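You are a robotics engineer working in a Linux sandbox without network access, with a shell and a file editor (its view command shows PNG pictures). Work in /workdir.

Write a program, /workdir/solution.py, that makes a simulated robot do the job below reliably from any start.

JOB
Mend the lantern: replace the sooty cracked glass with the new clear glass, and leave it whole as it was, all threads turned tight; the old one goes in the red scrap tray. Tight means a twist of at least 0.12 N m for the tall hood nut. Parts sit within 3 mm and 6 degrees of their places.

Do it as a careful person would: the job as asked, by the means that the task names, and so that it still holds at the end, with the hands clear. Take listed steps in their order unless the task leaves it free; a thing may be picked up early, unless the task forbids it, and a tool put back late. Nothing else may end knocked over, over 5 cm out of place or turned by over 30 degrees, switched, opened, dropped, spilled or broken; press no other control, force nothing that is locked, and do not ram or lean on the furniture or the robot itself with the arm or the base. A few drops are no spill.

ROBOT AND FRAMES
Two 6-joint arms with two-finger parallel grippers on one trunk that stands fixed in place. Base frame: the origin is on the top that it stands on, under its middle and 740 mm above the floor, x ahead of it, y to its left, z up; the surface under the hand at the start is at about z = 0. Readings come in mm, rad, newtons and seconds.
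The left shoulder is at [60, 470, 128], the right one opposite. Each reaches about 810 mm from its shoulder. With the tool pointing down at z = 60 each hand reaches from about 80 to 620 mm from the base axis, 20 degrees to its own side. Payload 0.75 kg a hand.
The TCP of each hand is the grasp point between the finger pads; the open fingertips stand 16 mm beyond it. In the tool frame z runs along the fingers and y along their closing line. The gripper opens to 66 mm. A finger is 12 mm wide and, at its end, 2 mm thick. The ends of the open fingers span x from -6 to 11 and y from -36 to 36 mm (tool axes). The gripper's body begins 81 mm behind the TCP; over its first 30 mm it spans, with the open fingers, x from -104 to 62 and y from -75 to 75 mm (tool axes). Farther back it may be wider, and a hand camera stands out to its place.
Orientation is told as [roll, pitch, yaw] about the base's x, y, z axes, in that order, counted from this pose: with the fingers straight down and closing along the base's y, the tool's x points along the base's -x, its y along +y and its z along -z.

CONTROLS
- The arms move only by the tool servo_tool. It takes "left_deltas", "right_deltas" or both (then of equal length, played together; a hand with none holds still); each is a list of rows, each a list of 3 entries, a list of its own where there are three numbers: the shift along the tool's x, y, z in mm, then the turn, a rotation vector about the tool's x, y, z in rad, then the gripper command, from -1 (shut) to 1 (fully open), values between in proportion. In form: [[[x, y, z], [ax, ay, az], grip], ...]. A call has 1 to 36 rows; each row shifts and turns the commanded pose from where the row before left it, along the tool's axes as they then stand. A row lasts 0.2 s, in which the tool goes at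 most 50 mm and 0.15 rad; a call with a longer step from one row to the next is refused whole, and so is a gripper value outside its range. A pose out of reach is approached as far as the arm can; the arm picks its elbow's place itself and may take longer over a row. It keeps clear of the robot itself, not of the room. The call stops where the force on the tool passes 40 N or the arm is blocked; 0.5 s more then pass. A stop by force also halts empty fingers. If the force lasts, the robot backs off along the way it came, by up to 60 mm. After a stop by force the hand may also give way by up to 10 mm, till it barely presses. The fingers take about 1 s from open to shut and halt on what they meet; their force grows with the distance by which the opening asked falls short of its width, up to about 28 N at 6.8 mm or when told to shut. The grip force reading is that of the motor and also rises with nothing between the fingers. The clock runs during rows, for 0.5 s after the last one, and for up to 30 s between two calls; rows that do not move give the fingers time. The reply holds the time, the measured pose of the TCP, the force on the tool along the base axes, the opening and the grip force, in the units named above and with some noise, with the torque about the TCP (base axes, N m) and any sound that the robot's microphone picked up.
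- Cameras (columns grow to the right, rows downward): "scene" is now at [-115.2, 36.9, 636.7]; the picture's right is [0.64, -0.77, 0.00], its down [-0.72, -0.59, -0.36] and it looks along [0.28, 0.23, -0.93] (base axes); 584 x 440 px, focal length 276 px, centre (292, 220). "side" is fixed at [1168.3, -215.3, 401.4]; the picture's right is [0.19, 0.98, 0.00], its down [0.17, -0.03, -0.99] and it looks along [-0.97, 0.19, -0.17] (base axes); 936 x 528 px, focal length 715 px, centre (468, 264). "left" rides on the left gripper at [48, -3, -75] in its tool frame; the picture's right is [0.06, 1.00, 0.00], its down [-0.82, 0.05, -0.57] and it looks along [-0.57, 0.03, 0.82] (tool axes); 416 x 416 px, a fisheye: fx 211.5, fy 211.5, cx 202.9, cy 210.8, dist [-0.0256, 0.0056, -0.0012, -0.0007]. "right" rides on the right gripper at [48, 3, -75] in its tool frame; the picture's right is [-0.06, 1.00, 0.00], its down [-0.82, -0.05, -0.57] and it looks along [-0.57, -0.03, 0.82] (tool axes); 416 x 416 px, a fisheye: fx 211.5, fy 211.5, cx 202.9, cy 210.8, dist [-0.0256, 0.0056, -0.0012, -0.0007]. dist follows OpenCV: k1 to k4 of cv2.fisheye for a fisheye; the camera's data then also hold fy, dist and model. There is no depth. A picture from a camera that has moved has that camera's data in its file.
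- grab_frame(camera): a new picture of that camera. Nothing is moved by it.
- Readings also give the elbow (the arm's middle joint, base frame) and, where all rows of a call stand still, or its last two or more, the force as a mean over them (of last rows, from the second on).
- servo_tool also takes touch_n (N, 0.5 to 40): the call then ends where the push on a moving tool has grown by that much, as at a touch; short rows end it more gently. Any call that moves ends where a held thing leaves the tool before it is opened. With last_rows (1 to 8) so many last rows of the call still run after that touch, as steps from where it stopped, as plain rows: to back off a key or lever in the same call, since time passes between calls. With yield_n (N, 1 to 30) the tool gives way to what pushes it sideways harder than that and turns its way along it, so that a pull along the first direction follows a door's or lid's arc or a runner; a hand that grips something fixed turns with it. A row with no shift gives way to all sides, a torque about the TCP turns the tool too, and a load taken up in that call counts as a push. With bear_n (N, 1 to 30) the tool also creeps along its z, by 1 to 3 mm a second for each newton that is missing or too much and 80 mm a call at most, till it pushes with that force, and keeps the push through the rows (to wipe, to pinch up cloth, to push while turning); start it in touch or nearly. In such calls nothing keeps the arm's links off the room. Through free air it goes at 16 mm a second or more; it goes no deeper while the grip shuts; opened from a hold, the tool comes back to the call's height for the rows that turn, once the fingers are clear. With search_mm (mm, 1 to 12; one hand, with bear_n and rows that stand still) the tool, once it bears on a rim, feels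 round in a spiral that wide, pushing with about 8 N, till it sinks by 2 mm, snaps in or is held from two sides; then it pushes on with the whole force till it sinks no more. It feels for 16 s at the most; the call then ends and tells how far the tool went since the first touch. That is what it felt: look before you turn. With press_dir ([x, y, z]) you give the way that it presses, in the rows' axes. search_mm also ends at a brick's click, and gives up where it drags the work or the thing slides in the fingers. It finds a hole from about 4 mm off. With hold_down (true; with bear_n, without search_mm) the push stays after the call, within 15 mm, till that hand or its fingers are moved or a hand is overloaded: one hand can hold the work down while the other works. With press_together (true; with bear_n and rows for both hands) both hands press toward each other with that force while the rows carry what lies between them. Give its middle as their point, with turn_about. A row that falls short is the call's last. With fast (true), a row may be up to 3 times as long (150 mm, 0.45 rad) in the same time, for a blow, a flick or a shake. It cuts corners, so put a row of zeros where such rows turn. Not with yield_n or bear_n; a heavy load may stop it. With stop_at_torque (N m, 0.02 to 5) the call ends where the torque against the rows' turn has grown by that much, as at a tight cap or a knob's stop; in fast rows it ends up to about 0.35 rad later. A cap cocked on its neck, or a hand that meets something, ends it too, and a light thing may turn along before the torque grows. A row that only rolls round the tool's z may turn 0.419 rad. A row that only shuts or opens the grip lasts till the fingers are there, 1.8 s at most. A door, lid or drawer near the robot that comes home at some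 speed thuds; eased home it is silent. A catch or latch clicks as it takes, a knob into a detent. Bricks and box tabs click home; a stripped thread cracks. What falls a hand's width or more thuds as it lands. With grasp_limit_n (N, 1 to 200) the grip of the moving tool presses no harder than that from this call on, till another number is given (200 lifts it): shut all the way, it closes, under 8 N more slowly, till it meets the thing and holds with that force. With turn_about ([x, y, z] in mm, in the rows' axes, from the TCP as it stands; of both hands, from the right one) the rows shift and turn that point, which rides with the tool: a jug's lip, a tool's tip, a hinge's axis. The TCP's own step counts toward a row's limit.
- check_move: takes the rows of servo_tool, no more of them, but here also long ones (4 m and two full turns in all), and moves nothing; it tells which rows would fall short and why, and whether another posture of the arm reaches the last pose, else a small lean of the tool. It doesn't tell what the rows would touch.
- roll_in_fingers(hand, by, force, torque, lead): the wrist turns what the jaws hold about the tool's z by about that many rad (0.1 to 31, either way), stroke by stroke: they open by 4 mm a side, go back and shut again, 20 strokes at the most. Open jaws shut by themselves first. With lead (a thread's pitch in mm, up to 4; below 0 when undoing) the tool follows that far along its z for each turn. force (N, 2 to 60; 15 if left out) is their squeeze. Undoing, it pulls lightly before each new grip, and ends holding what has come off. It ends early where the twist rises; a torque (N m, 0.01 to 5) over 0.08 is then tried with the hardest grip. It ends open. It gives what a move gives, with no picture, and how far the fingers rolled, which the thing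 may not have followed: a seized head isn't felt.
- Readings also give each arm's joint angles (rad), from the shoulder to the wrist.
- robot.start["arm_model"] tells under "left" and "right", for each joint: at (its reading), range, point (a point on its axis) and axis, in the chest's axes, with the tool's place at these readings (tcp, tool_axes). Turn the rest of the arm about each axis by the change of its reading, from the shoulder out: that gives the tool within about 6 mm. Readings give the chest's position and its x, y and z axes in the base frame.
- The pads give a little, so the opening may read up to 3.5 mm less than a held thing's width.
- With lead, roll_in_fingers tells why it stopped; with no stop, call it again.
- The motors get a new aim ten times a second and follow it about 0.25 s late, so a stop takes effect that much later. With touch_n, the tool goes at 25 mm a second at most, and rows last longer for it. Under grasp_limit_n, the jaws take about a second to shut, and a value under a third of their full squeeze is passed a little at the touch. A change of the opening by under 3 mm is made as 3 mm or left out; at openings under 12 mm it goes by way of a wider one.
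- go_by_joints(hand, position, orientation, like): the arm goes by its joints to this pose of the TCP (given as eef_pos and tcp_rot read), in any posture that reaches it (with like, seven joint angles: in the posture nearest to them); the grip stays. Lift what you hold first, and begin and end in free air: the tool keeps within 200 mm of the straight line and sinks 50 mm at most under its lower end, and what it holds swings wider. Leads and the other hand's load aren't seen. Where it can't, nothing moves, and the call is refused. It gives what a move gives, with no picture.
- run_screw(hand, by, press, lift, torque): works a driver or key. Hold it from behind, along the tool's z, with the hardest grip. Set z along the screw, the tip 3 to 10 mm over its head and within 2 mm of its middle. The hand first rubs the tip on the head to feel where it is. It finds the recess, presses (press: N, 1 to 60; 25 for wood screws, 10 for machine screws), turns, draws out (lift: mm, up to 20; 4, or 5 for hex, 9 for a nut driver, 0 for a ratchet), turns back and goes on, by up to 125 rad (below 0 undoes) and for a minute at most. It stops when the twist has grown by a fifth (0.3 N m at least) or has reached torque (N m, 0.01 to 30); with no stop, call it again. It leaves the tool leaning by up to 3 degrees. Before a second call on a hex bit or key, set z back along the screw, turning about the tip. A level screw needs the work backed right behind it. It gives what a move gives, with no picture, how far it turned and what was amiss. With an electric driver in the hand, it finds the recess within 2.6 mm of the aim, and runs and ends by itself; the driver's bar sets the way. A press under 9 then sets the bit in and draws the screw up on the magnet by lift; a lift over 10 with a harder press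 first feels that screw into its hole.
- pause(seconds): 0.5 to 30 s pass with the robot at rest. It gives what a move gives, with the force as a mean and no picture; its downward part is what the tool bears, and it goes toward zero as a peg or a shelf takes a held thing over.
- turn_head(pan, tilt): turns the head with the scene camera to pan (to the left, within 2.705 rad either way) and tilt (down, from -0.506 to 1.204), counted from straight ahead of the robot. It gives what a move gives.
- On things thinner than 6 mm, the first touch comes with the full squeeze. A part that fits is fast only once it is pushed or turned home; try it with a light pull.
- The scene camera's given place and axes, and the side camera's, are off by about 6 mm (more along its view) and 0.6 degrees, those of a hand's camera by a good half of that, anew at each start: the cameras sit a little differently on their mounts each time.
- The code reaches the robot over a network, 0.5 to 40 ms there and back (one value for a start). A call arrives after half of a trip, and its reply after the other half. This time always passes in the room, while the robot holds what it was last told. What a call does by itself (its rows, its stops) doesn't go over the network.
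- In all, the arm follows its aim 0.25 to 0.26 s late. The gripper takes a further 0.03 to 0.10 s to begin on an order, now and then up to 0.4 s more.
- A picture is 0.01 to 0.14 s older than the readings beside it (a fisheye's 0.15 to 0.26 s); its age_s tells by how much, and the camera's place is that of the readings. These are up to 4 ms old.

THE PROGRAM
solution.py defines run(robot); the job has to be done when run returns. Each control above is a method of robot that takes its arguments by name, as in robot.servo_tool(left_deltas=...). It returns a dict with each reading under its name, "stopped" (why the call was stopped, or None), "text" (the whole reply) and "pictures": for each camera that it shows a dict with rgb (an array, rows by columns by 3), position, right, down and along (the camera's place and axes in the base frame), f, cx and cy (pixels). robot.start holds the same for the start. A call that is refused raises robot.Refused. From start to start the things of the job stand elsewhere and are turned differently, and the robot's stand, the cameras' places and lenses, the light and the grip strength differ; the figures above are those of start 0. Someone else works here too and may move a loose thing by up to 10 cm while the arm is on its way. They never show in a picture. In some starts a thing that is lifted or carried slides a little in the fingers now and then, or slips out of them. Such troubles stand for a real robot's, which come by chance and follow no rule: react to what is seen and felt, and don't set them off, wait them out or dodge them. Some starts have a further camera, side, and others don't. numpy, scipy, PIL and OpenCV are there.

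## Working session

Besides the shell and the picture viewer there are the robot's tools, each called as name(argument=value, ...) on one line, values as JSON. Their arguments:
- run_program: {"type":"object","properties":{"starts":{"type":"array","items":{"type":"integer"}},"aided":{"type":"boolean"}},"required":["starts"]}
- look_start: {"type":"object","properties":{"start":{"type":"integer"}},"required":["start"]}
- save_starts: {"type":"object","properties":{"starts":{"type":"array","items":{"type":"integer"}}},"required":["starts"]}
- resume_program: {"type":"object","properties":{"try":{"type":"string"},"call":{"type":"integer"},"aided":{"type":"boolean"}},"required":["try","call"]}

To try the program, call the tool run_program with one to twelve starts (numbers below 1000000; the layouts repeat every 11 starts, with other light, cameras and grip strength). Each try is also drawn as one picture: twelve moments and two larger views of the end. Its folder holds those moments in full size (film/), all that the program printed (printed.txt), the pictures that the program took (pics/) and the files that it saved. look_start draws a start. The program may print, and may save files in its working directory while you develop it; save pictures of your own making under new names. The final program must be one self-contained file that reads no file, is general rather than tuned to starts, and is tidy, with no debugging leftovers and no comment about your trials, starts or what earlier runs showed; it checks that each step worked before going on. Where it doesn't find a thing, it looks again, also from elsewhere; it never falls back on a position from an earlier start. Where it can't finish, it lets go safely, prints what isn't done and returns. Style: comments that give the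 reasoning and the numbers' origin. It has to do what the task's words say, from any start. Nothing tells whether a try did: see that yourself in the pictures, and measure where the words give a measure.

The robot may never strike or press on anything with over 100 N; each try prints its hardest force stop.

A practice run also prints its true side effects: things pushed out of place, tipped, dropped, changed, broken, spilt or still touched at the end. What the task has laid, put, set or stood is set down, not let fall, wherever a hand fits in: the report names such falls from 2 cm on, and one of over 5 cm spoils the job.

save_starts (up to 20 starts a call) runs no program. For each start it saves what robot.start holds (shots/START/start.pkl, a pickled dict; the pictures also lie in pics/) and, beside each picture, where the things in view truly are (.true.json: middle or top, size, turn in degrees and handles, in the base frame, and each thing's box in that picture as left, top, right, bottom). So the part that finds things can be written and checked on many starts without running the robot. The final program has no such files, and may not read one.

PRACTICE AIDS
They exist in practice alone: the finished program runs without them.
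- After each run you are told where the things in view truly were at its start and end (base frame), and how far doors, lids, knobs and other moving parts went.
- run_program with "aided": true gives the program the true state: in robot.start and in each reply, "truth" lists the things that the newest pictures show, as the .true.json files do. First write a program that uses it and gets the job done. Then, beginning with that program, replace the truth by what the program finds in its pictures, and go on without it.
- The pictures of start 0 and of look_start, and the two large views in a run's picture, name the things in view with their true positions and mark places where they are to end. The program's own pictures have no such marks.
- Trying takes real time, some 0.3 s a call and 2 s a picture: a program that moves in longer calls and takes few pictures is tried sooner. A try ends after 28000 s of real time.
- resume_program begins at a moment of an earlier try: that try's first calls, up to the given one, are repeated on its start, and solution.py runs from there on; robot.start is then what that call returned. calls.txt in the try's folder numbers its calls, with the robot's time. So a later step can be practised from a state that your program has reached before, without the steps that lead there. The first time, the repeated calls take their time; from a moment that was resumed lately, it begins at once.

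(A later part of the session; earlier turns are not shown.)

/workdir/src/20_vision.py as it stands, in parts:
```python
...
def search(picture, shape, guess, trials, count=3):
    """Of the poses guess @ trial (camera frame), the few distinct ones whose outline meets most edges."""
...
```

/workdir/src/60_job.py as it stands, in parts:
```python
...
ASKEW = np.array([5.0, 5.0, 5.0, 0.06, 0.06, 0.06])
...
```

```bash
cd /workdir; cat > dev/sum.py <<'E'
import re,sys,glob,numpy as np
for d in sorted(sum([glob.glob('/workdir/runs/%s*'%r) for r in sys.argv[1:]],[])):
    step=None;out=[];pos={};last=None;cnt={};pic0=0
    L=open(d+'/log.txt').read().split('\n')
    for i,l in enumerate(L):
        m=re.search(r'p(\d+)\] STEP (\d+)',l)
        if m:
            if step is not None: cnt[step]=int(m.group(1))-pic0
            step=int(m.group(2));pic0=int(m.group(1))
            if last: pos[step]=last
        m=re.findall(r'T\((-?\d+),(-?\d+),1[45]\d y(-?\d+) t\d+\)\s*$',l)
        if m and ('gripped' in l or 'left ' in l or 'TIGHT' in l): last=tuple(map(int,m[-1]))
        if 'SLIP' in l: out.append('%d:SLIP'%step)
        if 'down False' in l: out.append('%d:miss'%step)
        if re.search(r'left .* False',l) and step in(7,8,9) and re.search(r'1[3-7]\d\.\d? ?\] False',l): out.append('%d:ASKEW'%step)
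        if 'STOP' in l and 'torque' not in l: out.append('%d:STOP'%step)
        if 'Traceback' in l: out.append('%d:FAIL'%step)
        if 'TIGHT' in l: out.append('tw'+'/'.join(re.findall(r'twist (\S+)','\n'.join(L[i-12:i]))[-3:])+' r'+re.search(r'nut (\S+)',l).group(1))
    ks=sorted(pos);dr=' '.join('%d:%.0f/%d'%(a,np.hypot(pos[b][0]-pos[a][0],pos[b][1]-pos[a][1]),(pos[b][2]-pos[a][2]+90)%180-90) for a,b in zip(ks,ks[1:]) if np.hypot(pos[b][0]-pos[a][0],pos[b][1]-pos[a][1])>3 or abs(pos[b][2]-pos[a][2])>3)
    print(d[-7:],*out,'| drift',dr,'| pics',*[cnt[k] for k in sorted(cnt)][1:14])
E
python3 dev/sum.py 021
```

```text
start44 tw0.150/0.165/0.144 r1.10 tw0.213 r0.42 | drift 3:6/5 11:3/-4 13:12/9 | pics 6 14 15 5 5 7 10 8 6 7 8 7 12
start50 7:miss 7:miss 7:miss tw0.165/0.135/0.164 r0.67 tw0.158/0.158/0.175 r-0.75 | drift 13:6/-10 | pics 6 15 19 5 5 17 17 6 6 12 8 7 13
start53 9:miss 9:miss 9:miss tw0.154/0.158/0.183 r-0.81 12:STOP 12:SLIP tw0.152/0.154/0.173 r0.95 | drift 9:5/4 11:15/-7 12:24/-5 13:30/0 | pics 6 16 14 5 5 9 7 6 12 7 8 22 10
start54 2:STOP 2:SLIP 2:STOP 2:SLIP 9:miss tw0.139/0.167/0.157 r0.49 tw0.148/0.146/0.183 r-0.83 | drift 3:5/1 11:4/-3 13:8/0 | pics 6 25 14 5 5 7 14 7 8 7 8 7 8
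start55 7:miss 7:miss tw0.142/0.164/0.201 r0.29 tw0.142/0.150/0.162 r-0.33 | drift 3:3/-1 13:5/-4 | pics 6 15 15 5 5 7 13 6 8 7 8 7 8
start56 tw0.138/0.149/0.183 r0.10 tw0.148/0.148/0.169 r0.06 | drift 3:6/0 11:15/-1 13:18/-1 | pics 6 14 16 7 5 13 7 6 8 7 8 7 11
start57 9:miss tw0.172/0.146/0.150 r-0.72 tw0.150/0.167/0.173 r0.46 | drift 11:15/-11 13:8/-1 | pics 6 14 14 5 5 18 7 8 8 7 8 7 8
start58 tw0.164/0.170/0.190 r0.32 tw0.129/0.159/0.166 r0.65 | drift 11:11/-7 13:6/-2 | pics 6 16 14 5 5 27 7 16 6 7 8 7 8
```

```bash
cd /workdir; awk '/STEP 11/,/STEP 12/' runs/021_start56/log.txt | grep 'gripped\|twist\|TIGHT\|STOP' | cut -c1-130;  awk '/STEP 13/,/STEP 14/' runs/021_start53/log.txt | grep 'gripped\|twist\|TIGHT\|STOP' | cut -c1-130
```

```text
[628 821s p90] gripped first nut miss 0.46 rise 4.12 w 20.50 T(213,-28,176 y-115 t0) T(450,231,30 y-9 t0) T(172,3,149 y145 t0)
[637 834s p91] gripped first nut miss 0.17 rise 3.78 w 20.50 T(214,-29,175 y-69 t0) T(450,231,30 y-9 t0) T(172,2,149 y144 t0)
[649 850s p92] gripped first nut miss 0.28 rise 3.34 w 20.50 T(213,-29,175 y-23 t0) T(450,231,30 y-9 t0) T(172,3,149 y144 t0)
[660 864s p93] gripped first nut miss 0.34 rise 2.50 w 20.50 T(215,-29,174 y23 t0) T(450,231,30 y-9 t0) T(174,3,149 y144 t0)
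[678 885s p94] gripped first nut miss 0.57 rise 1.90 w 21.30 T(218,-28,173 y73 t0) T(450,231,30 y-9 t0) T(178,4,149 y143 t0)
[689 899s p95] gripped first nut miss 1.08 rise 1.12 w 21.30 T(219,-28,173 y123 t0) T(450,231,30 y-9 t0) T(178,5,149 y143 t0)
[692 902s p95] twist -0.004 friction 0.031 0.25
[693 903s p95] twist -0.019 friction 0.031 0.25
[694 903s p95] twist 0.006 friction 0.031 0.25
[695 904s p95] twist 0.016 friction 0.031 0.25
[696 905s p95] twist -0.004 friction 0.031 0.25
[697 906s p95] twist -0.004 friction 0.031 0.25
[698 906s p95] twist -0.011 friction 0.031 0.25
[699 907s p95] twist -0.019 friction 0.031 0.25
[700 908s p95] twist 0.021 friction 0.031 0.25
[701 909s p95] twist 0.009 friction 0.031 0.25
[702 909s p95] twist -0.014 friction 0.031 0.25
[703 910s p95] twist -0.012 friction 0.031 0.25
[704 911s p95] twist -0.017 friction 0.031 0.25
[705 912s p95] twist 0.019 friction 0.031 0.25
[706 912s p95] twist 0.027 friction 0.031 0.25
[707 913s p95] twist 0.020 friction 0.031 0.25
[708 914s p95] twist -0.025 friction 0.031 0.25
[709 915s p95] twist -0.040 friction 0.031 0.25
[710 915s p95] twist -0.024 friction 0.031 0.25
[711 916s p95] twist 0.021 friction 0.031 0.25
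[717 922s p95] twist 0.060 friction 0.031 0.25
[726 932s p96] gripped first nut miss 0.88 rise 0.43 w 21.30 T(221,-25,172 y-178 t0) T(450,231,30 y-9 t0) T(180,7,149 y144 t0)
[729 935s p96] twist 0.007 friction 0.031 0.05
[730 936s p96] twist -0.000 friction 0.031 0.05
[736 942s p96] twist 0.095 friction 0.031 0.25
[742 947s p96] twist 0.125 friction 0.031 0.05
[748 953s p96] twist 0.138 friction 0.031 0.05
[754 959s p96] twist 0.149 friction 0.031 0.05
[760 965s p96] twist 0.183 friction 0.031 0.05
[765 973s p97] TIGHT first nut 0.10 T(221,-24,172 y165 t0) T(450,231,30 y-9 t0) T(180,8,149 y144 t0)
[1031 1212s p121] gripped second nut miss 0.51 rise 2.85 w 21.60 T(222,20,172 y133 t0) T(168,109,175 y-98 t0) T(196,65,149 y121 t0
[1039 1224s p122] gripped second nut miss 0.42 rise 2.06 w 21.20 T(221,21,172 y132 t0) T(168,110,175 y-47 t0) T(196,66,149 y121 t0
[1048 1238s p123] gripped second nut miss 0.40 rise 1.58 w 20.40 T(221,21,172 y132 t0) T(169,111,174 y7 t0) T(196,67,149 y120 t0)
[1051 1241s p123] twist 0.007 friction 0.043 0.25
[1052 1242s p123] twist -0.039 friction 0.043 0.25
[1053 1243s p123] twist 0.007 friction 0.043 0.25
[1054 1243s p123] twist -0.009 friction 0.043 0.25
[1055 1244s p123] twist -0.022 friction 0.043 0.25
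[1056 1245s p123] twist -0.010 friction 0.043 0.25
[1057 1246s p123] twist -0.037 friction 0.043 0.25
[1058 1246s p123] twist -0.005 friction 0.043 0.25
[1059 1247s p123] twist 0.004 friction 0.043 0.25
[1060 1248s p123] twist 0.011 friction 0.043 0.25
[1061 1249s p123] twist 0.016 friction 0.043 0.25
[1062 1249s p123] twist -0.049 friction 0.043 0.25
[1063 1250s p123] twist -0.019 friction 0.043 0.25
[1064 1251s p123] twist -0.006 friction 0.043 0.25
[1065 1252s p123] twist 0.016 friction 0.043 0.25
[1066 1252s p123] twist -0.010 friction 0.043 0.25
[1067 1253s p123] twist -0.001 friction 0.043 0.25
[1068 1254s p123] twist -0.029 friction 0.043 0.25
[1069 1255s p123] twist -0.004 friction 0.043 0.25
[1070 1256s p123] twist -0.028 friction 0.043 0.25
[1071 1256s p123] twist 0.005 friction 0.043 0.25
[1081 1267s p124] gripped second nut miss 0.71 rise 0.75 w 21.20 T(221,20,172 y132 t0) T(169,110,173 y72 t0) T(196,66,149 y120 t0)
[1084 1270s p124] twist -0.039 friction 0.043 0.25
[1085 1271s p124] twist -0.044 friction 0.043 0.25
[1086 1272s p124] twist 0.006 friction 0.043 0.25
[1087 1272s p124] twist 0.019 friction 0.043 0.25
[1088 1273s p124] twist -0.019 friction 0.043 0.25
[1089 1274s p124] twist -0.012 friction 0.043 0.25
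[1090 1275s p124] twist -0.002 friction 0.043 0.25
[1091 1275s p124] twist -0.025 friction 0.043 0.25
[1092 1276s p124] twist 0.008 friction 0.043 0.25
[1093 1277s p124] twist -0.026 friction 0.043 0.25
[1094 1278s p124] twist -0.011 friction 0.043 0.25
[1095 1278s p124] twist 0.002 friction 0.043 0.25
[1096 1279s p124] twist 0.015 friction 0.043 0.25
[1097 1280s p124] twist -0.046 friction 0.043 0.25
[1098 1280s p124] twist -0.014 friction 0.043 0.25
[1099 1281s p124] twist -0.032 friction 0.043 0.25
[1100 1282s p124] twist 0.021 friction 0.043 0.25
[1101 1283s p124] twist -0.013 friction 0.043 0.25
[1102 1283s p124] twist -0.002 friction 0.043 0.25
[1103 1284s p124] twist -0.008 friction 0.043 0.25
[1104 1285s p124] twist -0.015 friction 0.043 0.25
[1113 1295s p125] gripped second nut miss 0.35 rise 0.08 w 21.20 T(221,21,172 y131 t0) T(168,111,173 y121 t0) T(196,66,149 y120 t0
[1116 1297s p125] twist -0.018 friction 0.043 0.25
[1117 1298s p125] twist 0.009 friction 0.043 0.25
[1118 1299s p125] twist -0.019 friction 0.043 0.25
[1119 1300s p125] twist -0.010 friction 0.043 0.25
[1120 1300s p125] twist -0.039 friction 0.043 0.25
[1121 1301s p125] twist -0.037 friction 0.043 0.25
[1122 1302s p125] twist 0.018 friction 0.043 0.25
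[1123 1302s p125] twist -0.021 friction 0.043 0.25
[1124 1303s p125] twist -0.034 friction 0.043 0.25
[1125 1304s p125] twist -0.035 friction 0.043 0.25
[1126 1304s p125] twist 0.000 friction 0.043 0.25
[1127 1305s p125] twist -0.003 friction 0.043 0.25
[1128 1306s p125] twist 0.013 friction 0.043 0.25
[1129 1307s p125] twist -0.021 friction 0.043 0.25
[1130 1308s p125] twist 0.029 friction 0.043 0.25
[1131 1308s p125] twist 0.024 friction 0.043 0.25
[1132 1309s p125] twist 0.024 friction 0.043 0.25
[1133 1310s p125] twist -0.033 friction 0.043 0.25
[1134 1310s p125] twist 0.016 friction 0.043 0.25
[1140 1316s p125] twist 0.016 friction 0.043 0.25
[1146 1322s p125] twist 0.085 friction 0.043 0.25
[1157 1333s p126] gripped second nut miss 0.71 rise -0.54 w 21.20 T(221,20,172 y131 t0) T(169,110,172 y-180 t0) T(196,66,149 y120 
[1160 1336s p126] twist -0.168 friction 0.043 0.05
[1161 1337s p126] twist -0.105 friction 0.043 0.05
[1167 1343s p126] twist 0.100 friction 0.043 0.25
[1173 1349s p126] twist 0.112 friction 0.043 0.05
[1179 1355s p126] twist 0.103 friction 0.043 0.05
[1185 1360s p126] twist 0.135 friction 0.043 0.05
[1191 1366s p126] twist 0.152 friction 0.043 0.05
[1197 1372s p126] twist 0.154 friction 0.043 0.05
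[1203 1378s p126] twist 0.173 friction 0.043 0.05
[1208 1386s p127] TIGHT second nut 0.95 T(221,20,172 y131 t0) T(169,110,172 y162 t0) T(196,66,149 y120 t0)
```

```bash
cd /workdir; awk '/STEP 6/,/STEP 7/' runs/021_start58/log.txt | grep -v 'fingers\|sight\|  cal\|trace' | cut -c1-130 | head -44;  awk '/STEP 8/,/STEP 9/' runs/021_start58/log.txt | grep -v 'trace' | cut -c1-130
```

```text
[332 426s p46] STEP 6 put the old glass in the tray real 837 cpu 21
[332 426s p46] bring old glass left [150.  10.]
[335 438s p47] near lantern 0.69 0.54 383 [-0.7 -0.3  0.   0.3  0.1 -0.2] [ 72.5 154.4 148.9]
[335 438s p47]   own old glass 0.81 167 [-0.  -0.1 -0.7 -0.1  0.1 -0. ]
[335 438s p47] grip old glass 0.63 0.00 0.00
[339 443s p48] near lantern 0.73 0.48 353 [ 0.   0.1 -0.3 -0.2 -0.  -0.3] [ 72.6 154.5 148.6]
[339 443s p48]   own old glass 0.86 167 [-0.   0.  -0.1 -0.  -0.1 -0. ]
[346 450s p48] shut p [ 72.2 154.5 125.7] tilt [ 0.1 -0.5] roll 0.51 F [ 0.4 -5.3  0.4] tw 0.023 w 57.40 14.90
[349 457s p49]   held old glass 0.90 114 [-0.1 -0.4  0.3  0.2 -0.3  0. ] 57.40
[352 463s p50]   held old glass 0.90 114 [ 0.1  0.  -0.1  0.1 -0.2 -0. ] 57.40
[365 474s p50]   steered [-0.5 -1.3 -2.3] [-0.3  0.3  0.1]
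[370 477s p50] lowered -0.4 p [150.5   9.8  59.7] tilt [0.2 0. ] roll 0.11 F [-0.2  5.   0.6] tw -0.003 w 57.40 15.30
[374 481s p51] near old glass 0.80 0.00 167 [-0.1  0.2  0.1 -0.5  0.8 -0. ] [150.6   9.6  69.7]
[374 481s p51] left old glass [150.6   9.6  69.7] False T(146,8,70 y106 t0) T(68,152,149 y119 t0)
[374 481s p51] bring old glass right tray
[397 530s p58] near tray 1.00 1.00 138 [ 0.2 -0.4 -0.1 -0.  -0.4  0.1] [ 230.  -240.2   24.8]
[400 535s p59] near old glass 0.62 0.00 167 [ -2.5 -12.8  -2.5  -7.3   6.6   0. ] [137.6   8.8  67.3]
[400 535s p59] grip old glass 0.16 -0.26 0.00
[404 539s p60] near old glass 0.53 0.00 167 [  0.3   3.8  -0.3 -10.3  -1.5  -0. ] [133.9   9.7  67.7]
[404 539s p60] far old glass 0.82 0.00 167 1.00 [135.5   7.1  73.7] [0. 0. 1.] T(146,8,70 y106 t0)
[404 539s p60] bring old glass right tray
[407 554s p61] near tray 1.00 1.00 137 [-0.4 -0.2  0.1  0.   0.2 -0. ] [ 230.3 -240.4   25. ]
[410 559s p62] near old glass 0.95 0.00 167 [-0.   0.1 -0.5  0.9  0.4  0. ] [135.5   7.2  73.2]
[410 559s p62] grip old glass 0.30 -0.26 0.00
[414 563s p63] near old glass 0.81 0.00 167 [ 0.2 -0.1  0.5 -0.4 -0.1  0. ] [135.7   7.4  73.7]
[419 568s p63] bring old glass right tray
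[422 574s p64] near tray 1.00 1.00 140 [ 0.3 -0.1  0.2  0.4  0.2 -0. ] [ 230.2 -240.2   25.1]
[425 580s p65] near old glass 0.93 0.00 167 [-0.1  0.1 -0.7 -0.  -0.1  0. ] [135.6   7.3  73. ]
[425 580s p65] grip old glass 0.31 -0.26 0.00
[429 583s p66] near old glass 0.78 0.00 167 [-0.  -0.2  0.3  0.2 -0.   0. ] [135.7   7.2  73.4]
[434 588s p66] bring old glass right tray
[437 594s p67] near tray 1.00 1.00 142 [ 0.   0.2 -0.2 -0.1 -0.1  0.1] [ 230.  -240.3   24.9]
[440 600s p68] near old glass 0.93 0.00 167 [-0.  -0.1 -0.3 -0.2  0.   0. ] [135.8   7.2  73.1]
[440 600s p68] grip old glass 0.31 -0.26 0.00
[444 604s p69] near old glass 0.84 0.00 167 [ 0.1  0.3  0.3 -0.   0.3  0. ] [135.6   7.4  73.4]
[449 609s p69] shut p [135.    7.3  64.2] tilt [-0.3 -0.6] roll 0.26 F [1.1 7.5 0.5] tw 0.031 w 56.20 15.10
[452 613s p70]   held old glass 0.88 115 [ 0.5 -0.1 -0.   0.1 -0.3  0. ] 56.20
[455 618s p71]   held old glass 0.93 116 [ 2.2 -0.4 -2.5  0.3  2.  -0. ] 55.70
[455 618s p71] near tray 1.00 1.00 90 [-0.7  0.4 -0.3 -1.1  0.2  0.7] [ 230.  -241.1   24.6]
[458 621s p72]   held old glass 0.91 117 [-0.1 -0.   0.1  0.1  0.   0. ] 55.70
[462 625s p72]   steered [-0.4  0.  -3.4] [-0.3  0.   0.2]
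[465 627s p72] lowered 1.8 p [ 228.9 -243.3   68.9] tilt [1.3 1.9] roll -0.07 F [3.7 3.6 5.5] tw -0.071 w 55.70 13.60
[469 632s p73] near old glass 0.84 0.00 167 [ 0.1 -0.1  0.5  1.3  1.5 -0. ] [ 230.6 -241.3   76.3]
[469 632s p73] left old glass [ 230.6 -241.3   76.3] False T(240,-241,74 y100 t0) T(68,152,149 y119 t0)
[518 709s p80] STEP 8 put on the collar real 1284 cpu 63
[518 709s p80] bring collar left lantern
[521 717s p81] near collar 0.82 0.80 288 [ 0.1  0.1 -0.6 -0.6  0.2 -0.2] [369.8  40.1  18. ]
[521 717s p81] grip collar 0.58 0.00 0.00
[525 721s p82] near collar 0.14 0.13 288 [-12.3  -2.1   0.5   0.6   0.   -0.9] [361.9  49.7  18.5]
[525 721s p82] far collar 0.22 0.32 263 1.00 [474.2 115.   17.6] [ 0. -0.  1.] T(329,-52,19 y117 t0)
[525 721s p82] bring collar left lantern
[528 727s p83] near collar 0.16 0.17 288 [-13.3   4.3   0.4   0.6  -0.   -2.9] [367.   53.7  18.4]
[528 727s p83] far collar 0.19 0.43 140 0.55 [501.   89.3  18.6] [0. 0. 1.] T(329,-52,19 y117 t0)
[531 734s p84] near collar 0.14 0.12 288 [ 1.1 -9.1  0.9  0.6  0.   0.3] [362.4  34.6  19.1]
[531 734s p84] far collar 0.83 0.97 109 0.38 [333.7 -53.7  16.8] [-0.  0.  1.] T(329,-52,19 y117 t0)
[534 742s p85] near collar 0.20 0.13 288 [11.5 -2.3  1.4  0.6 -0.   2.1] [373.6  28.9  19.5]
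[534 742s p85] far collar 0.79 0.78 288 1.00 [333.5 -51.1  18.4] [0. 0. 1.] T(329,-52,19 y117 t0)
[534 742s p85] grip collar inf -3.14 0.00
[534 742s p85] bring collar right [160. -20.]
[538 759s p86] near collar 0.81 0.95 259 [ -6.5 -13.4   4.    0.3  -0.1   0.7] [318.6 -51.4  22.5]
[538 759s p86] grip collar 0.05 2.09 0.00
[542 762s p87] near collar 0.85 0.84 234 [-0.2  0.4 -0.4  0.1  0.2  0.3] [318.9 -51.1  22.1]
[551 770s p87] shut p [318.6 -50.3  25.4] tilt [0.3 0.1] roll 0.00 F [-0.7 -1.7 -1.5] tw 0.021 w 37.10 18.30
[554 774s p88]   held collar 0.87 194 [-0.6 -0.2  0.8  0.1 -0.1 -0.1] 37.10
[557 778s p89]   held collar 0.92 194 [ 0.  -0.   0.1  0.  -0.   0.1] 37.10
[566 786s p89]   steered [-0.3 -0.9 -3.5] [-0.2 -0.1 -0.3]
[570 789s p89] lowered 1.7 p [160.4 -18.2  23. ] tilt [0.1 0.4] roll 0.03 F [-0.8 -2.8  0.8] tw 0.041 w 37.10 17.80
[574 793s p90] near collar 0.89 0.90 233 [-0.2  0.1  1.5 -0.1 -0.4  0. ] [160.3 -18.5  22.2]
[574 793s p90] left collar [160.3 -18.5  22.2] False T(170,-18,19 y135 t0) T(68,152,149 y119 t0)
[574 793s p90] bring collar left lantern
[578 808s p91] near collar 0.78 0.61 273 [ 9.2 11.5 -4.2 -0.1 -0.  -0.6] [175.  -16.8  18. ]
[578 808s p91] grip collar 1.11 0.00 0.00
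[582 812s p92] near collar 0.78 0.77 270 [ 0.2  0.2  0.6  0.1  0.1 -0.1] [175.3 -16.7  18.6]
[589 819s p92] shut p [175.6 -16.8  20.1] tilt [-0.2 -0.1] roll 0.60 F [-1.6  6.   0.7] tw 0.041 w 37.10 18.10
[592 823s p93]   held collar 0.77 229 [ 0.   0.  -0.1  0.1 -0.3  0. ] 37.10
[595 829s p94]   held collar 0.83 229 [ 0.1 -0.  -0.2  0.1  0.1 -0.2] 37.10
[595 829s p94] near lantern 0.78 0.74 147 [ 0.1 -0.1 -0.2  0.3  0.2 -0. ] [ 72.6 153.6 148.7]
[603 836s p94]   steered [  0.3  -0.2 -13.7] [ 0.1 -0.2 -0.1]
[615 845s p94] lowered -0.3 p [ 73.6 152.2 156.2] tilt [-0.3  0.8] roll 0.52 F [-1.  -1.6  7.9] tw 0.026 w 37.10 18.20
[617 846s p95]   held collar 0.76 227 [-0.4  0.1  0.6 -0.2 -1.  -0.2] 37.10
[617 846s p95]   down True [1.2 0.2 0.3 0.  0.1 0. ]
[621 850s p96]   seat collar 0.81 0.73 [ 1.1  0.1 -0.  -0.4 -0.4  0. ]
[621 850s p96] left collar [ 73.2 152.6 154.7] True T(67,151,155 y119 t0) T(68,152,149 y119 t0)
[621 850s p96] STEP 9 put on the hood real 1496 cpu 82
```

```bash
cd /workdir && wc -l src/*.py && cat dev/build.sh dev/all.py && cat src/10_geometry.py src/20_vision.py
```

```text
   171 src/10_geometry.py
   341 src/20_vision.py
   129 src/30_parts.py
    12 src/35_fingers.py
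   316 src/40_arm.py
   188 src/50_room.py
   952 src/60_job.py
  2109 total
#!/bin/bash
# usage: build.sh [experiment.py]   (without: the final file, with the development lines taken out)
cd /workdir
if [ -n "$1" ]; then cat src/*.py dev/harness.py "$1" > solution.py; else cat src/*.py | grep -v '#D$' > solution.py; fi
python3 -m py_compile solution.py
def run(robot):
    if os.getcwd().endswith('start50'): GLASS.squeeze=HARDEST
    print(os.getcwd())
    drive(robot)
import collections
import contextlib
import copy
import functools
import itertools

import cv2
import numpy as np
from scipy.ndimage import gaussian_filter1d
from scipy.optimize import least_squares
from scipy.spatial.transform import Rotation

# ----------------------------------------------------------------------------------------------
# Geometry.  Lengths are in mm, angles in rad; a pose is a 4 x 4 matrix.
# ----------------------------------------------------------------------------------------------

UP = np.array([0.0, 0.0, 1.0])
FINGERS_DOWN = np.diag([-1.0, 1.0, -1.0])       # the tool's axes at roll = pitch = yaw = 0


class Trouble(Exception):
    """A step that could not be done; the text says which."""


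class Slip(Exception):
    """What the hand held has left its fingers."""


def rot_x(a):
    c, s = np.cos(a), np.sin(a)
    return np.array([[1.0, 0, 0], [0, c, -s], [0, s, c]])


def rot_y(a):
    c, s = np.cos(a), np.sin(a)
    return np.array([[c, 0, s], [0, 1.0, 0], [-s, 0, c]])


def rot_z(a):
    c, s = np.cos(a), np.sin(a)
    return np.array([[c, -s, 0], [s, c, 0], [0, 0, 1.0]])


def rot_exp(vector):
    return cv2.Rodrigues(np.array(vector, float))[0]


def rot_log(R):
    return Rotation.from_matrix(R).as_rotvec()


def pose(p=(0, 0, 0), R=np.eye(3)):
    T = np.eye(4)
    T[:3, :3], T[:3, 3] = R, p
    return T


def inv(T):
    return pose(-T[:3, :3].T @ T[:3, 3], T[:3, :3].T)


def apply(T, points):
    return np.asarray(points, float) @ T[:3, :3].T + T[:3, 3]


def nudge(v):
    """The pose made of a shift v[:3] and a rotation vector v[3:]."""
    return pose(v[:3], rot_exp(v[3:6]))


def twist(T):
    """The inverse of nudge."""
    return np.r_[T[:3, 3], rot_log(T[:3, :3])]


def moved(T, shift):
    """T shifted along the base axes."""
    return pose(T[:3, 3] + shift, T[:3, :3])


def upright(xy, z=0.0, yaw=0.0):
    return pose([xy[0], xy[1], z], rot_z(yaw))


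def pointing_down(p, yaw, lean=0.0):
    """A tool pose; lean swings the fingertips forward, the way that the hand camera looks."""
    return pose(p, rot_z(yaw) @ rot_y(-lean) @ FINGERS_DOWN)


def yaw_of(T):
    return np.arctan2(T[1, 0], T[0, 0])


def tilt_of(T):
    return np.arccos(min(abs(T[2, 2]), 1.0))


def stands(T):
    """Whether a thing is the right way up, if perhaps leaning."""
    return T[2, 2] > 0.85


def bearing(v):
    return np.arctan2(v[1], v[0])


def heading(a):
    return np.array([np.cos(a), np.sin(a)])


def wrap(a, period=2 * np.pi):
    return (a + period / 2) % period - period / 2


def norm(v):
    return np.linalg.norm(v, axis=-1)


def ramp(x, none, full):
    """0 at none, 1 at full."""
    return np.clip((x - none) / (full - none), 0, 1)


def straight(A, B, step=25.0, turn=0.1):
    """Poses from A (left out) to B on a straight line."""
    shift, spin = B[:3, 3] - A[:3, 3], rot_log(A[:3, :3].T @ B[:3, :3])
    n = int(max(1, np.ceil(norm(shift) / step), np.ceil(norm(spin) / turn)))
    return [pose(A[:3, 3] + shift * i / n, A[:3, :3] @ rot_exp(spin * i / n)) for i in range(1, n + 1)]


class Linkage:
    """One arm's six joints.  The lengths are those between the points of robot.start["arm_model"]."""
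    UPPER = np.array([60.0, 0.0, 300.0])
    FOREARM, HAND = 300.0, 199.8
    # The joints' ranges less room for their reading errors; the elbow also stays bent a little,
    # since a stretched arm cannot correct its reach.
    LOW = np.array([-2.9, -1.7, 0.42, -1.2, 0.35, -2.92])
    HIGH = np.array([2.9, 1.17, 2.9, 1.2, 2.15, 2.92])

    def __init__(self, side):
        self.sign = 1 if side == "right" else -1        # the left arm counts its rolls the other way
        self.shoulder = np.array([60.0, -470.0 * self.sign, 128.0])

    def chain(self, q):
        """Elbow, wrist and tool pose at the joint angles q."""
        s = self.sign
        upper = rot_z(s * q[0]) @ rot_y(q[1])
        fore = upper @ rot_y(q[2])
        tool = fore @ rot_z(s * q[3]) @ rot_y(q[4]) @ rot_z(s * q[5])
        elbow = self.shoulder + upper @ self.UPPER
        wrist = elbow + fore[:, 2] * self.FOREARM
        return elbow, wrist, pose(wrist + tool[:, 2] * self.HAND, tool)

    def forward(self, q):
        return self.chain(q)[2]

    def inverse(self, T):
        """The joint angles with the elbow up; beyond its reach the arm is stretched toward T."""
        w = T[:3, 3] - self.HAND * T[:3, 2] - self.shoulder
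        a, b, crank = norm(self.UPPER), self.FOREARM, np.arctan2(self.UPPER[0], self.UPPER[2])
        bend = np.arccos(np.clip((w @ w - a * a - b * b) / (2 * a * b), -1, 1))
        lift = np.arctan2(norm(w[:2]), w[2]) - np.arctan2(b * np.sin(bend), a + b * np.cos(bend))
        M = (rot_z(bearing(w)) @ rot_y(lift + bend)).T @ T[:3, :3]
        s = self.sign
        return np.array([s * bearing(w), lift - crank, bend + crank, s * np.arctan2(M[1, 2], M[0, 2]),
                         np.arccos(np.clip(M[2, 2], -1, 1)), s * np.arctan2(M[2, 1], -M[2, 0])])

    def allows(self, q):
        return bool(np.all(q > self.LOW) and np.all(q < self.HIGH))


# ----------------------------------------------------------------------------------------------
# Pictures, and the fitting of known shapes to their edges.
# ----------------------------------------------------------------------------------------------

class Picture:
    """A camera's picture with its lens model; self.pose is the camera's pose in the base frame."""

    def __init__(self, data):
        self.rgb = np.asarray(data["rgb"], np.float32)
        u, _, v = np.linalg.svd(np.column_stack([data["right"], data["down"], data["along"]]))
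        self.pose = pose(data["position"], u @ v)
        self.f, self.dist = data["f"], data.get("dist")
        self.centre = np.array([data["cx"], data["cy"]]) - 0.5      # pixel middles at whole numbers
        rows, cols = self.rgb.shape[:2]
        self.clear = np.zeros((rows, cols), np.float32)             # 1 where the room is in view
        self.clear[3:-3, 3:-3] = 1
        if self.dist is not None:                                   # the fisheye's image circle
            self.clear[norm(np.dstack(np.meshgrid(np.arange(cols), np.arange(rows))) - self.centre) > 210] = 0

    def project(self, P):
        """Pixels of points given in the camera's frame."""
        if self.dist is None:
            return P[..., :2] / np.maximum(P[..., 2:], 1e-3) * self.f + self.centre
        r = np.maximum(norm(P[..., :2]), 1e-9)
        angle = np.arctan2(r, P[..., 2])
        a2, k = np.minimum(angle * angle, 1.7), self.dist
        angle = angle * (1 + a2 * (k[0] + a2 * (k[1] + a2 * (k[2] + a2 * k[3]))))
        return P[..., :2] * (self.f * angle / r)[..., None] + self.centre

    def pixels(self, P):
        """Pixels of points given in the base frame."""
        return self.project(apply(inv(self.pose), P))

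    def sample(self, uv, image=None, how=cv2.INTER_LINEAR):
        image = self.rgb if image is None else image
        flat = np.clip(uv, -50, 2000).astype(np.float32).reshape(-1, 2)
        spare = -len(flat) % 512                                    # remap wants a 2-D map of modest size
        grid = np.vstack([flat, np.zeros((spare, 2), np.float32)]).reshape(-1, 512, 2)
        out = cv2.remap(image, grid, None, how).reshape((-1,) + image.shape[2:])
        return out[:len(flat)].reshape(uv.shape[:-1] + image.shape[2:])

    def sees(self, uv):
        return self.sample(uv, self.clear) > 0.99

    def cover(self, P, margin=3):
        """Leave out the polygon P (camera frame) from all that is looked at."""
        outline = np.round(np.clip(self.project(P), -2000, 2000)).astype(np.int32)
        cv2.fillPoly(self.clear, [outline], 0)
        cv2.polylines(self.clear, [outline], True, 0, 2 * margin)

    def cover_shape(self, shape, T):
        """Leave out all that a shape hides when it is at T (camera frame)."""
        for x, r, low, high in shape.solids:
            rims = apply(T, [(*(r * heading(a) + [x, 0]), z) for z in (low, high) for a in np.arange(0, 6.28, 0.13)])
            self.cover(rims[cv2.convexHull(self.project(rims).astype(np.float32), returnPoints=False)[:, 0]], 2)

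    def tints(self):
        """Per pixel the logs of red over green, of blue over green, and of green, less the table's.

        The pale green table fills most of any view, so this takes out colour cast and exposure.
        """
        red, green, blue = np.log(cv2.GaussianBlur(self.rgb, (0, 0), 0.7) + 8).transpose(2, 0, 1)
        tints = np.dstack([red - green, blue - green, green])
        pale = (red < green - 0.02) & (red > green - 0.3) & (blue < green - 0.03) & (green > 4.2) & (self.clear > 0)
        return tints - np.median(tints[pale], axis=0) if pale.any() else tints

    def hues(self):
        """The same picture without its light and shade, which leaves just the edges between colours."""
        picture = copy.copy(self)
        picture.rgb = self.rgb - self.rgb[..., 1:2]
        vars(picture).pop("slopes", None)
        return picture

    def slopes(self):
        """The colours' change per pixel to the right and downward, and how much darker a pixel is than its neighbours."""
        soft = cv2.GaussianBlur(self.rgb, (0, 0), 0.9)
        du, dv = (cv2.Sobel(soft, cv2.CV_32F, *d, scale=1 / 8) for d in ((1, 0), (0, 1)))
        return du, dv, 2 * cv2.Laplacian(soft.mean(2), cv2.CV_32F)

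    def share(self, colour, P):
        """How well points (base frame) match a colour, from 0 to 1, and whether they are in view."""
        uv = self.pixels(P)
        return colour(*np.moveaxis(self.sample(uv, self.tints), -1, 0)), self.sees(uv)

    def edges(self, P, tangent, dark, reach):
        """Search across a curve (camera frame) for the nearest clear edge, or dark line, within reach pixels.

        Gives the edge's pixels, the normals, and the step in colour per pixel (0 for none found).
        """
        uv = self.project(P)
        along = self.project(P + 0.1 * tangent) - uv
        along /= np.maximum(norm(along), 1e-9)[:, None]
        normal = along[:, ::-1] * [1, -1]
        s = np.arange(-reach - 3, reach + 3.01, 0.5)
        across = uv[:, None] + s[:, None] * normal[:, None]
        profile = sum(self.sample(across + k * along[:, None], how=cv2.INTER_CUBIC) for k in (-0.8, 0, 0.8)) / 3
        g = 2 * norm(gaussian_filter1d(profile, 1.2, axis=1, order=1))
        g[dark] = np.maximum(12 * gaussian_filter1d(profile[dark].mean(2), 1.6, axis=1, order=2, truncate=6), 0)
        inner = g[:, 1:-1]
        peak = (inner >= g[:, :-2]) & (inner > g[:, 2:]) & (np.abs(s[1:-1]) <= reach)
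        score = peak * np.sqrt(inner) * np.exp(-0.5 * (s[1:-1] / (0.7 * reach)) ** 2)
        i, row = score.argmax(1) + 1, np.arange(len(P))
        before, top, after = g[row, i - 1], g[row, i], g[row, i + 1]
        found = (score.max(1) > 0) & (top > 4)                      # the grain stays under 4 levels a pixel
        offset = found * (s[i] + 0.25 * (before - after) / np.minimum(before - 2 * top + after, -1e-6))
        return uv + offset[:, None] * normal, normal, found * top


Curve = collections.namedtuple("Curve", "points tangents dark centred")


class Shape:
    """The edges of a thing in its own frame, and the cylinders along its z that can hide them."""

    def __init__(self, *parts):
        self.curves, self.inner, self.walls, self.solids, self.boxes = [], [], [], [], []
        for part in parts:
            self.curves += part.curves
            self.walls += part.walls
            self.solids += part.solids

    def ring(self, r, z, x=0.0, arc=(0, 2 * np.pi), dark=False, bore=0.0):
        """An edge, or a thin dark line.  With a bore it lies inside a tube, and shows through its open top."""
        n = int(np.clip(r * 3, 14, 150) * (arc[1] - arc[0]) / (2 * np.pi)) + 1
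        a = arc[0] + (np.arange(n) + 0.5) * (arc[1] - arc[0]) / n
        curve = Curve(np.column_stack([x + r * np.cos(a), r * np.sin(a), np.full(n, float(z))]),
                      np.column_stack([-np.sin(a), np.cos(a), 0 * a]), np.full(n, dark), x == 0)
        if bore:
            self.inner.append((curve, bore))
        else:
            self.curves.append(curve)
        return self

    def edge(self, a, b, n):
        along = np.subtract(b, a) / norm(np.subtract(b, a))
        self.curves.append(Curve(np.linspace(a, b, n), np.tile(along, (n, 1)), np.zeros(n, bool), False))
        return self

    def box(self, length, width, height, flare=0.0):
        """A plain box under the origin, narrower by flare at its foot.  Only its outline against the table counts."""
        self.boxes.append((np.array([length, width]) / 2, height, flare))
        return self

    def solid(self, r, low, high, x=0.0):
        self.solids.append((x, r, low, high))
        return self

    def post(self, r, low, high, x=0.0):
        """A solid whose side shows an outline, which depends on where it is seen from."""
        self.walls.append((x, r, low, high))
        return self.solid(r, low, high, x)

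    def at(self, x, z):
        """A copy that stands elsewhere in the plane y = 0."""
        other = Shape()
        other.curves = [c._replace(points=c.points + [x, 0, z], centred=c.centred and x == 0) for c in self.curves]
        other.walls, other.solids = ([(u + x, r, low + z, high + z) for u, r, low, high in cylinders]
                                     for cylinders in (self.walls, self.solids))
        return other

    def blank(self):
        """Just what it hides, with no edges."""
        part = Shape()
        part.solids = self.solids
        return part

    def rings(self):
        """Just the rings round the axis, which look alike however it is turned."""
        part = self.blank()
        part.curves = [c for c in self.curves if c.centred]
        return part

    def hides(self, P, eye):
        sight = eye - P
        rise = np.where(np.abs(sight[:, 2]) < 1e-9, 1e-9, sight[:, 2])
        hidden = np.zeros(len(P), bool)
        for x, r, low, high in self.solids:                     # each taken 0.15 small, so as not to hide its own rim
            a, b = (low + 0.15 - P[:, 2]) / rise, (high - 0.15 - P[:, 2]) / rise
            first, last = np.maximum(np.minimum(a, b), 0), np.minimum(np.maximum(a, b), 1)
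            off = P[:, :2] - [x, 0]
            t = np.clip(-(off * sight[:, :2]).sum(1) / np.maximum(norm(sight[:, :2]) ** 2, 1e-9), first, last)
            hidden |= (last > first) & (norm(off + t[:, None] * sight[:, :2]) < r - 0.15)
        return hidden

    def in_sight(self, T):
        """What a camera sees of the edges with the shape at T in its frame, as one Curve with flags for each point."""
        eye, outline = inv(T)[:3, 3], Shape(self)
        for x, r, low, high in self.walls:
            to_eye = eye[:2] - [x, 0]
            if norm(to_eye) > max(1.3 * r, 0.15 * abs(eye[2] - high)):      # seen end on, a side has no outline
                for side in (-1, 1):
                    px, py = [x, 0] + r * heading(bearing(to_eye) + side * np.arccos(r / norm(to_eye)))
                    outline.edge((px, py, low + 1), (px, py, high - 1), int((high - low) / 4) + 2)
        for (half, height, flare), axis, side in itertools.product(self.boxes, (0, 1), (-1, 1)):
            foot = (side * eye[axis] - half[axis]) * height > flare * eye[2]        # that wall's outside is in view
            ends = np.full((2, 3), -height * foot)
            ends[:, axis] = side * (half[axis] - flare * foot)
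            ends[:, 1 - axis] = (half[1 - axis] - 14) * np.array([-1, 1])           # short of its rounded corners
            outline.edge(*ends, 40)
        keep = [~self.hides(np.concatenate([c.points for c in outline.curves]), eye)]
        for curve, bore in self.inner:
            P = curve.points
            at_top = P[:, :2] + (eye[:2] - P[:, :2]) * P[:, 2:] / np.minimum(P[:, 2:] - eye[2], -1e-9)
            outline.curves.append(curve)
            keep.append((eye[2] > 0) & (norm(at_top) < bore - 1.5))
        columns = zip(*[c._replace(centred=np.full(len(c.points), c.centred)) for c in outline.curves])
        return Curve(*[np.concatenate(column)[np.concatenate(keep)] for column in columns])


def disc(radius, step):
    g = np.arange(-np.ceil(radius / step), np.ceil(radius / step) + 1) * step
    points = np.dstack(np.meshgrid(g, g)).reshape(-1, 2)
    return points[norm(points) <= radius + step / 2]


def offsets(sideways=0.0, step=1.0, heights=(0.0,), turns=(0.0,), tilts=0.0):
    """Poses to try round a guess: a disc of shifts, at each of some heights, turns and tilts."""
    spins = [rot_exp([*tilt, 0]) @ rot_z(turn) for tilt in disc(tilts, 0.03) for turn in turns]
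    shifts = np.array([(x, y, z) for x, y in disc(sideways, step) for z in heights])
    trials = np.tile(np.eye(4), (len(spins), len(shifts), 1, 1))
    trials[..., :3, :3], trials[..., :3, 3] = np.array(spins)[:, None], shifts
    return trials.reshape(-1, 4, 4)


def search(picture, shape, guess, trials, count=3):
    """Of the poses guess @ trial (camera frame), the few distinct ones whose outline meets most edges."""
    curve = shape.in_sight(guess)
    if len(curve.points) < 6 or not len(trials):
        return [guess]
    P, tangent, dark, _ = (column[::max(1, len(column) // 70)] for column in curve)
    poses = guess @ trials

    def pixels(points):
        return picture.project(points @ poses[:, :3, :3].transpose(0, 2, 1) + poses[:, None, :3, 3])

    uv = pixels(P)
    along = pixels(P + 0.1 * tangent) - uv
    along /= np.maximum(norm(along), 1e-9)[..., None]
    du, dv, hollow = (picture.sample(uv, image) for image in picture.slopes)
    across = norm(du * along[..., 1:] - dv * along[..., :1]) - norm(du * along[..., :1] + dv * along[..., 1:])
    across = np.where(dark, hollow, across)
    seen = picture.sees(uv)
    # Capped, so that a whole faint outline beats a few glaring edges.
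    score = (seen * across / (np.abs(across) + 4)).sum(1) / np.maximum(seen.sum(1), 0.6 * uv.shape[1])
    best = []
    while len(best) < count and score.max() > -2:
        best.append(poses[score.argmax()])
        score[norm(uv - uv[score.argmax()]).mean(1) < 3] = -2
    return best


class Fit:
    """A shape's pose in the camera's frame, found by pulling its outline onto the picture's edges.

    spread tells how far the first guess may be off: shift along and turn about the shape's own axes.  Afterwards
      support   is the share of the visible outline that lies on an edge, and contrast the same with faint edges
                counting less; keyed is the support of just those edges that tell how the shape is turned;
      seen      is the number of points in the picture, and shown their share of all that face the camera;
      info      is the inverse covariance that the picture alone gives to the pose.
    """
    EDGE_NOISE = 0.25       # px, scatter of single edge points about a true outline

    def __init__(self, picture, shape, guess, spread, reaches=(5, 3, 2, 1.5)):
        self.pose, prior = guess, np.diag(1 / np.square(spread))
        self.info = np.zeros((6, 6))
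        for reach in reaches:
            curve = shape.in_sight(self.pose)
            keep = picture.sees(picture.project(apply(self.pose, curve.points))) if len(curve.points) else curve.dark
            P, tangent, dark, centred = (column[keep] for column in curve)
            self.seen, self.shown = len(P), len(P) / max(len(keep), 1)
            if self.seen < 6:
                self.support = self.contrast = self.keyed = 0.0
                return
            uv, normal, step = picture.edges(apply(self.pose, P), tangent @ self.pose[:3, :3].T, dark, reach)

            def misses(T):
                return ((picture.project(apply(T, P)) - uv) * normal).sum(1)

            noise = max(self.EDGE_NOISE, reach / 6)
            for scale in noise * np.array([4, 2, 1.4, 1, 1]):       # from lenient to strict with outliers
                miss = misses(self.pose)
                J = np.column_stack([(misses(self.pose @ nudge(d)) - miss) / 1e-4 for d in np.eye(6) * 1e-4])
                weight = np.minimum(step / 16, 1) ** 2 / (1 + (miss / scale) ** 2) / noise ** 2
                self.info = J.T @ (J * weight[:, None])
                pull = J.T @ (weight * miss) + prior @ twist(inv(guess) @ self.pose)
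                self.pose = self.pose @ nudge(-np.linalg.solve(self.info + prior, pull))
        met = (step > 0) & (np.abs(misses(self.pose)) < 0.6)
        self.support, self.contrast = met.mean(), np.mean(met * np.minimum(step / 30, 1))
        self.keyed = met[~centred].sum() / max((~centred).sum(), 12)

    @property
    def merit(self):
        """For choosing among fits: the few keyed edges count extra, and a handful of points lie on edges by chance."""
        return (self.support + self.keyed / 2) * min(self.seen / 30, 1)


def locate(picture, shape, guess, spread, trials, reaches=(4, 2.5, 1.5)):
    """The best fit from several offsets (base axes) to a guess (base frame); its place is its pose in the base frame."""
    picture = picture.hues if shape.boxes else picture
    axes = pose(R=guess[:3, :3])
    starts = search(picture, shape, inv(picture.pose) @ guess, inv(axes) @ trials @ axes)
    fit = best_of(Fit(picture, shape, T, spread, reaches) for T in starts)
    fit.place = picture.pose @ fit.pose
    return fit


def best_of(fits):
    return max(fits, key=lambda fit: fit.merit)


class Pattern:
    """Points of an upright thing that show a colour, and points round it that do not."""

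    def __init__(self, colour, inside, outside):
        self.colour, self.points = colour, np.vstack([inside, outside])
        self.weights = np.r_[np.full(len(inside), 1 / len(inside)), np.full(len(outside), -1 / len(outside))]

    def find(self, pictures, middle, half, step, turns=(0.0,), heights=(0.0,)):
        """Its best place within half of middle (x, y, z): the score, up to 1, and the pose."""
        rim, n = int(norm(self.points[:, :2]).max() / step) + 2, 2 * int(half / step) + 1
        g = (np.arange(n + 2 * rim) - rim - n // 2) * step
        xy = np.dstack(np.meshgrid(middle[0] + g, middle[1] + g, indexing="ij"))
        places = xy[rim:-rim, rim:-rim]
        allowed = norm(places - middle[:2]) <= half
        best = (-1.0, pose(middle))
        for z in middle[2] + np.array(heights):
            plans = {}
            for level in np.unique(self.points[:, 2]):
                views = [p.share(self.colour, np.dstack([xy, np.full(xy.shape[:2], z + level)])) for p in pictures]
                plans[level] = sum(seen * (match - 0.5) for match, seen in views) / np.maximum(
                    sum(seen for _, seen in views), 1)
            for turn in turns:
                cells = np.round((self.points @ rot_z(turn).T)[:, :2] / step).astype(int) + rim
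                score = allowed * sum(w * plans[level][i:i + n, j:j + n]
                                      for (i, j), level, w in zip(cells, self.points[:, 2], self.weights))
                if score.max() > best[0]:
                    best = score.max(), upright(places.reshape(-1, 2)[score.argmax()], z, turn)
        return best
```

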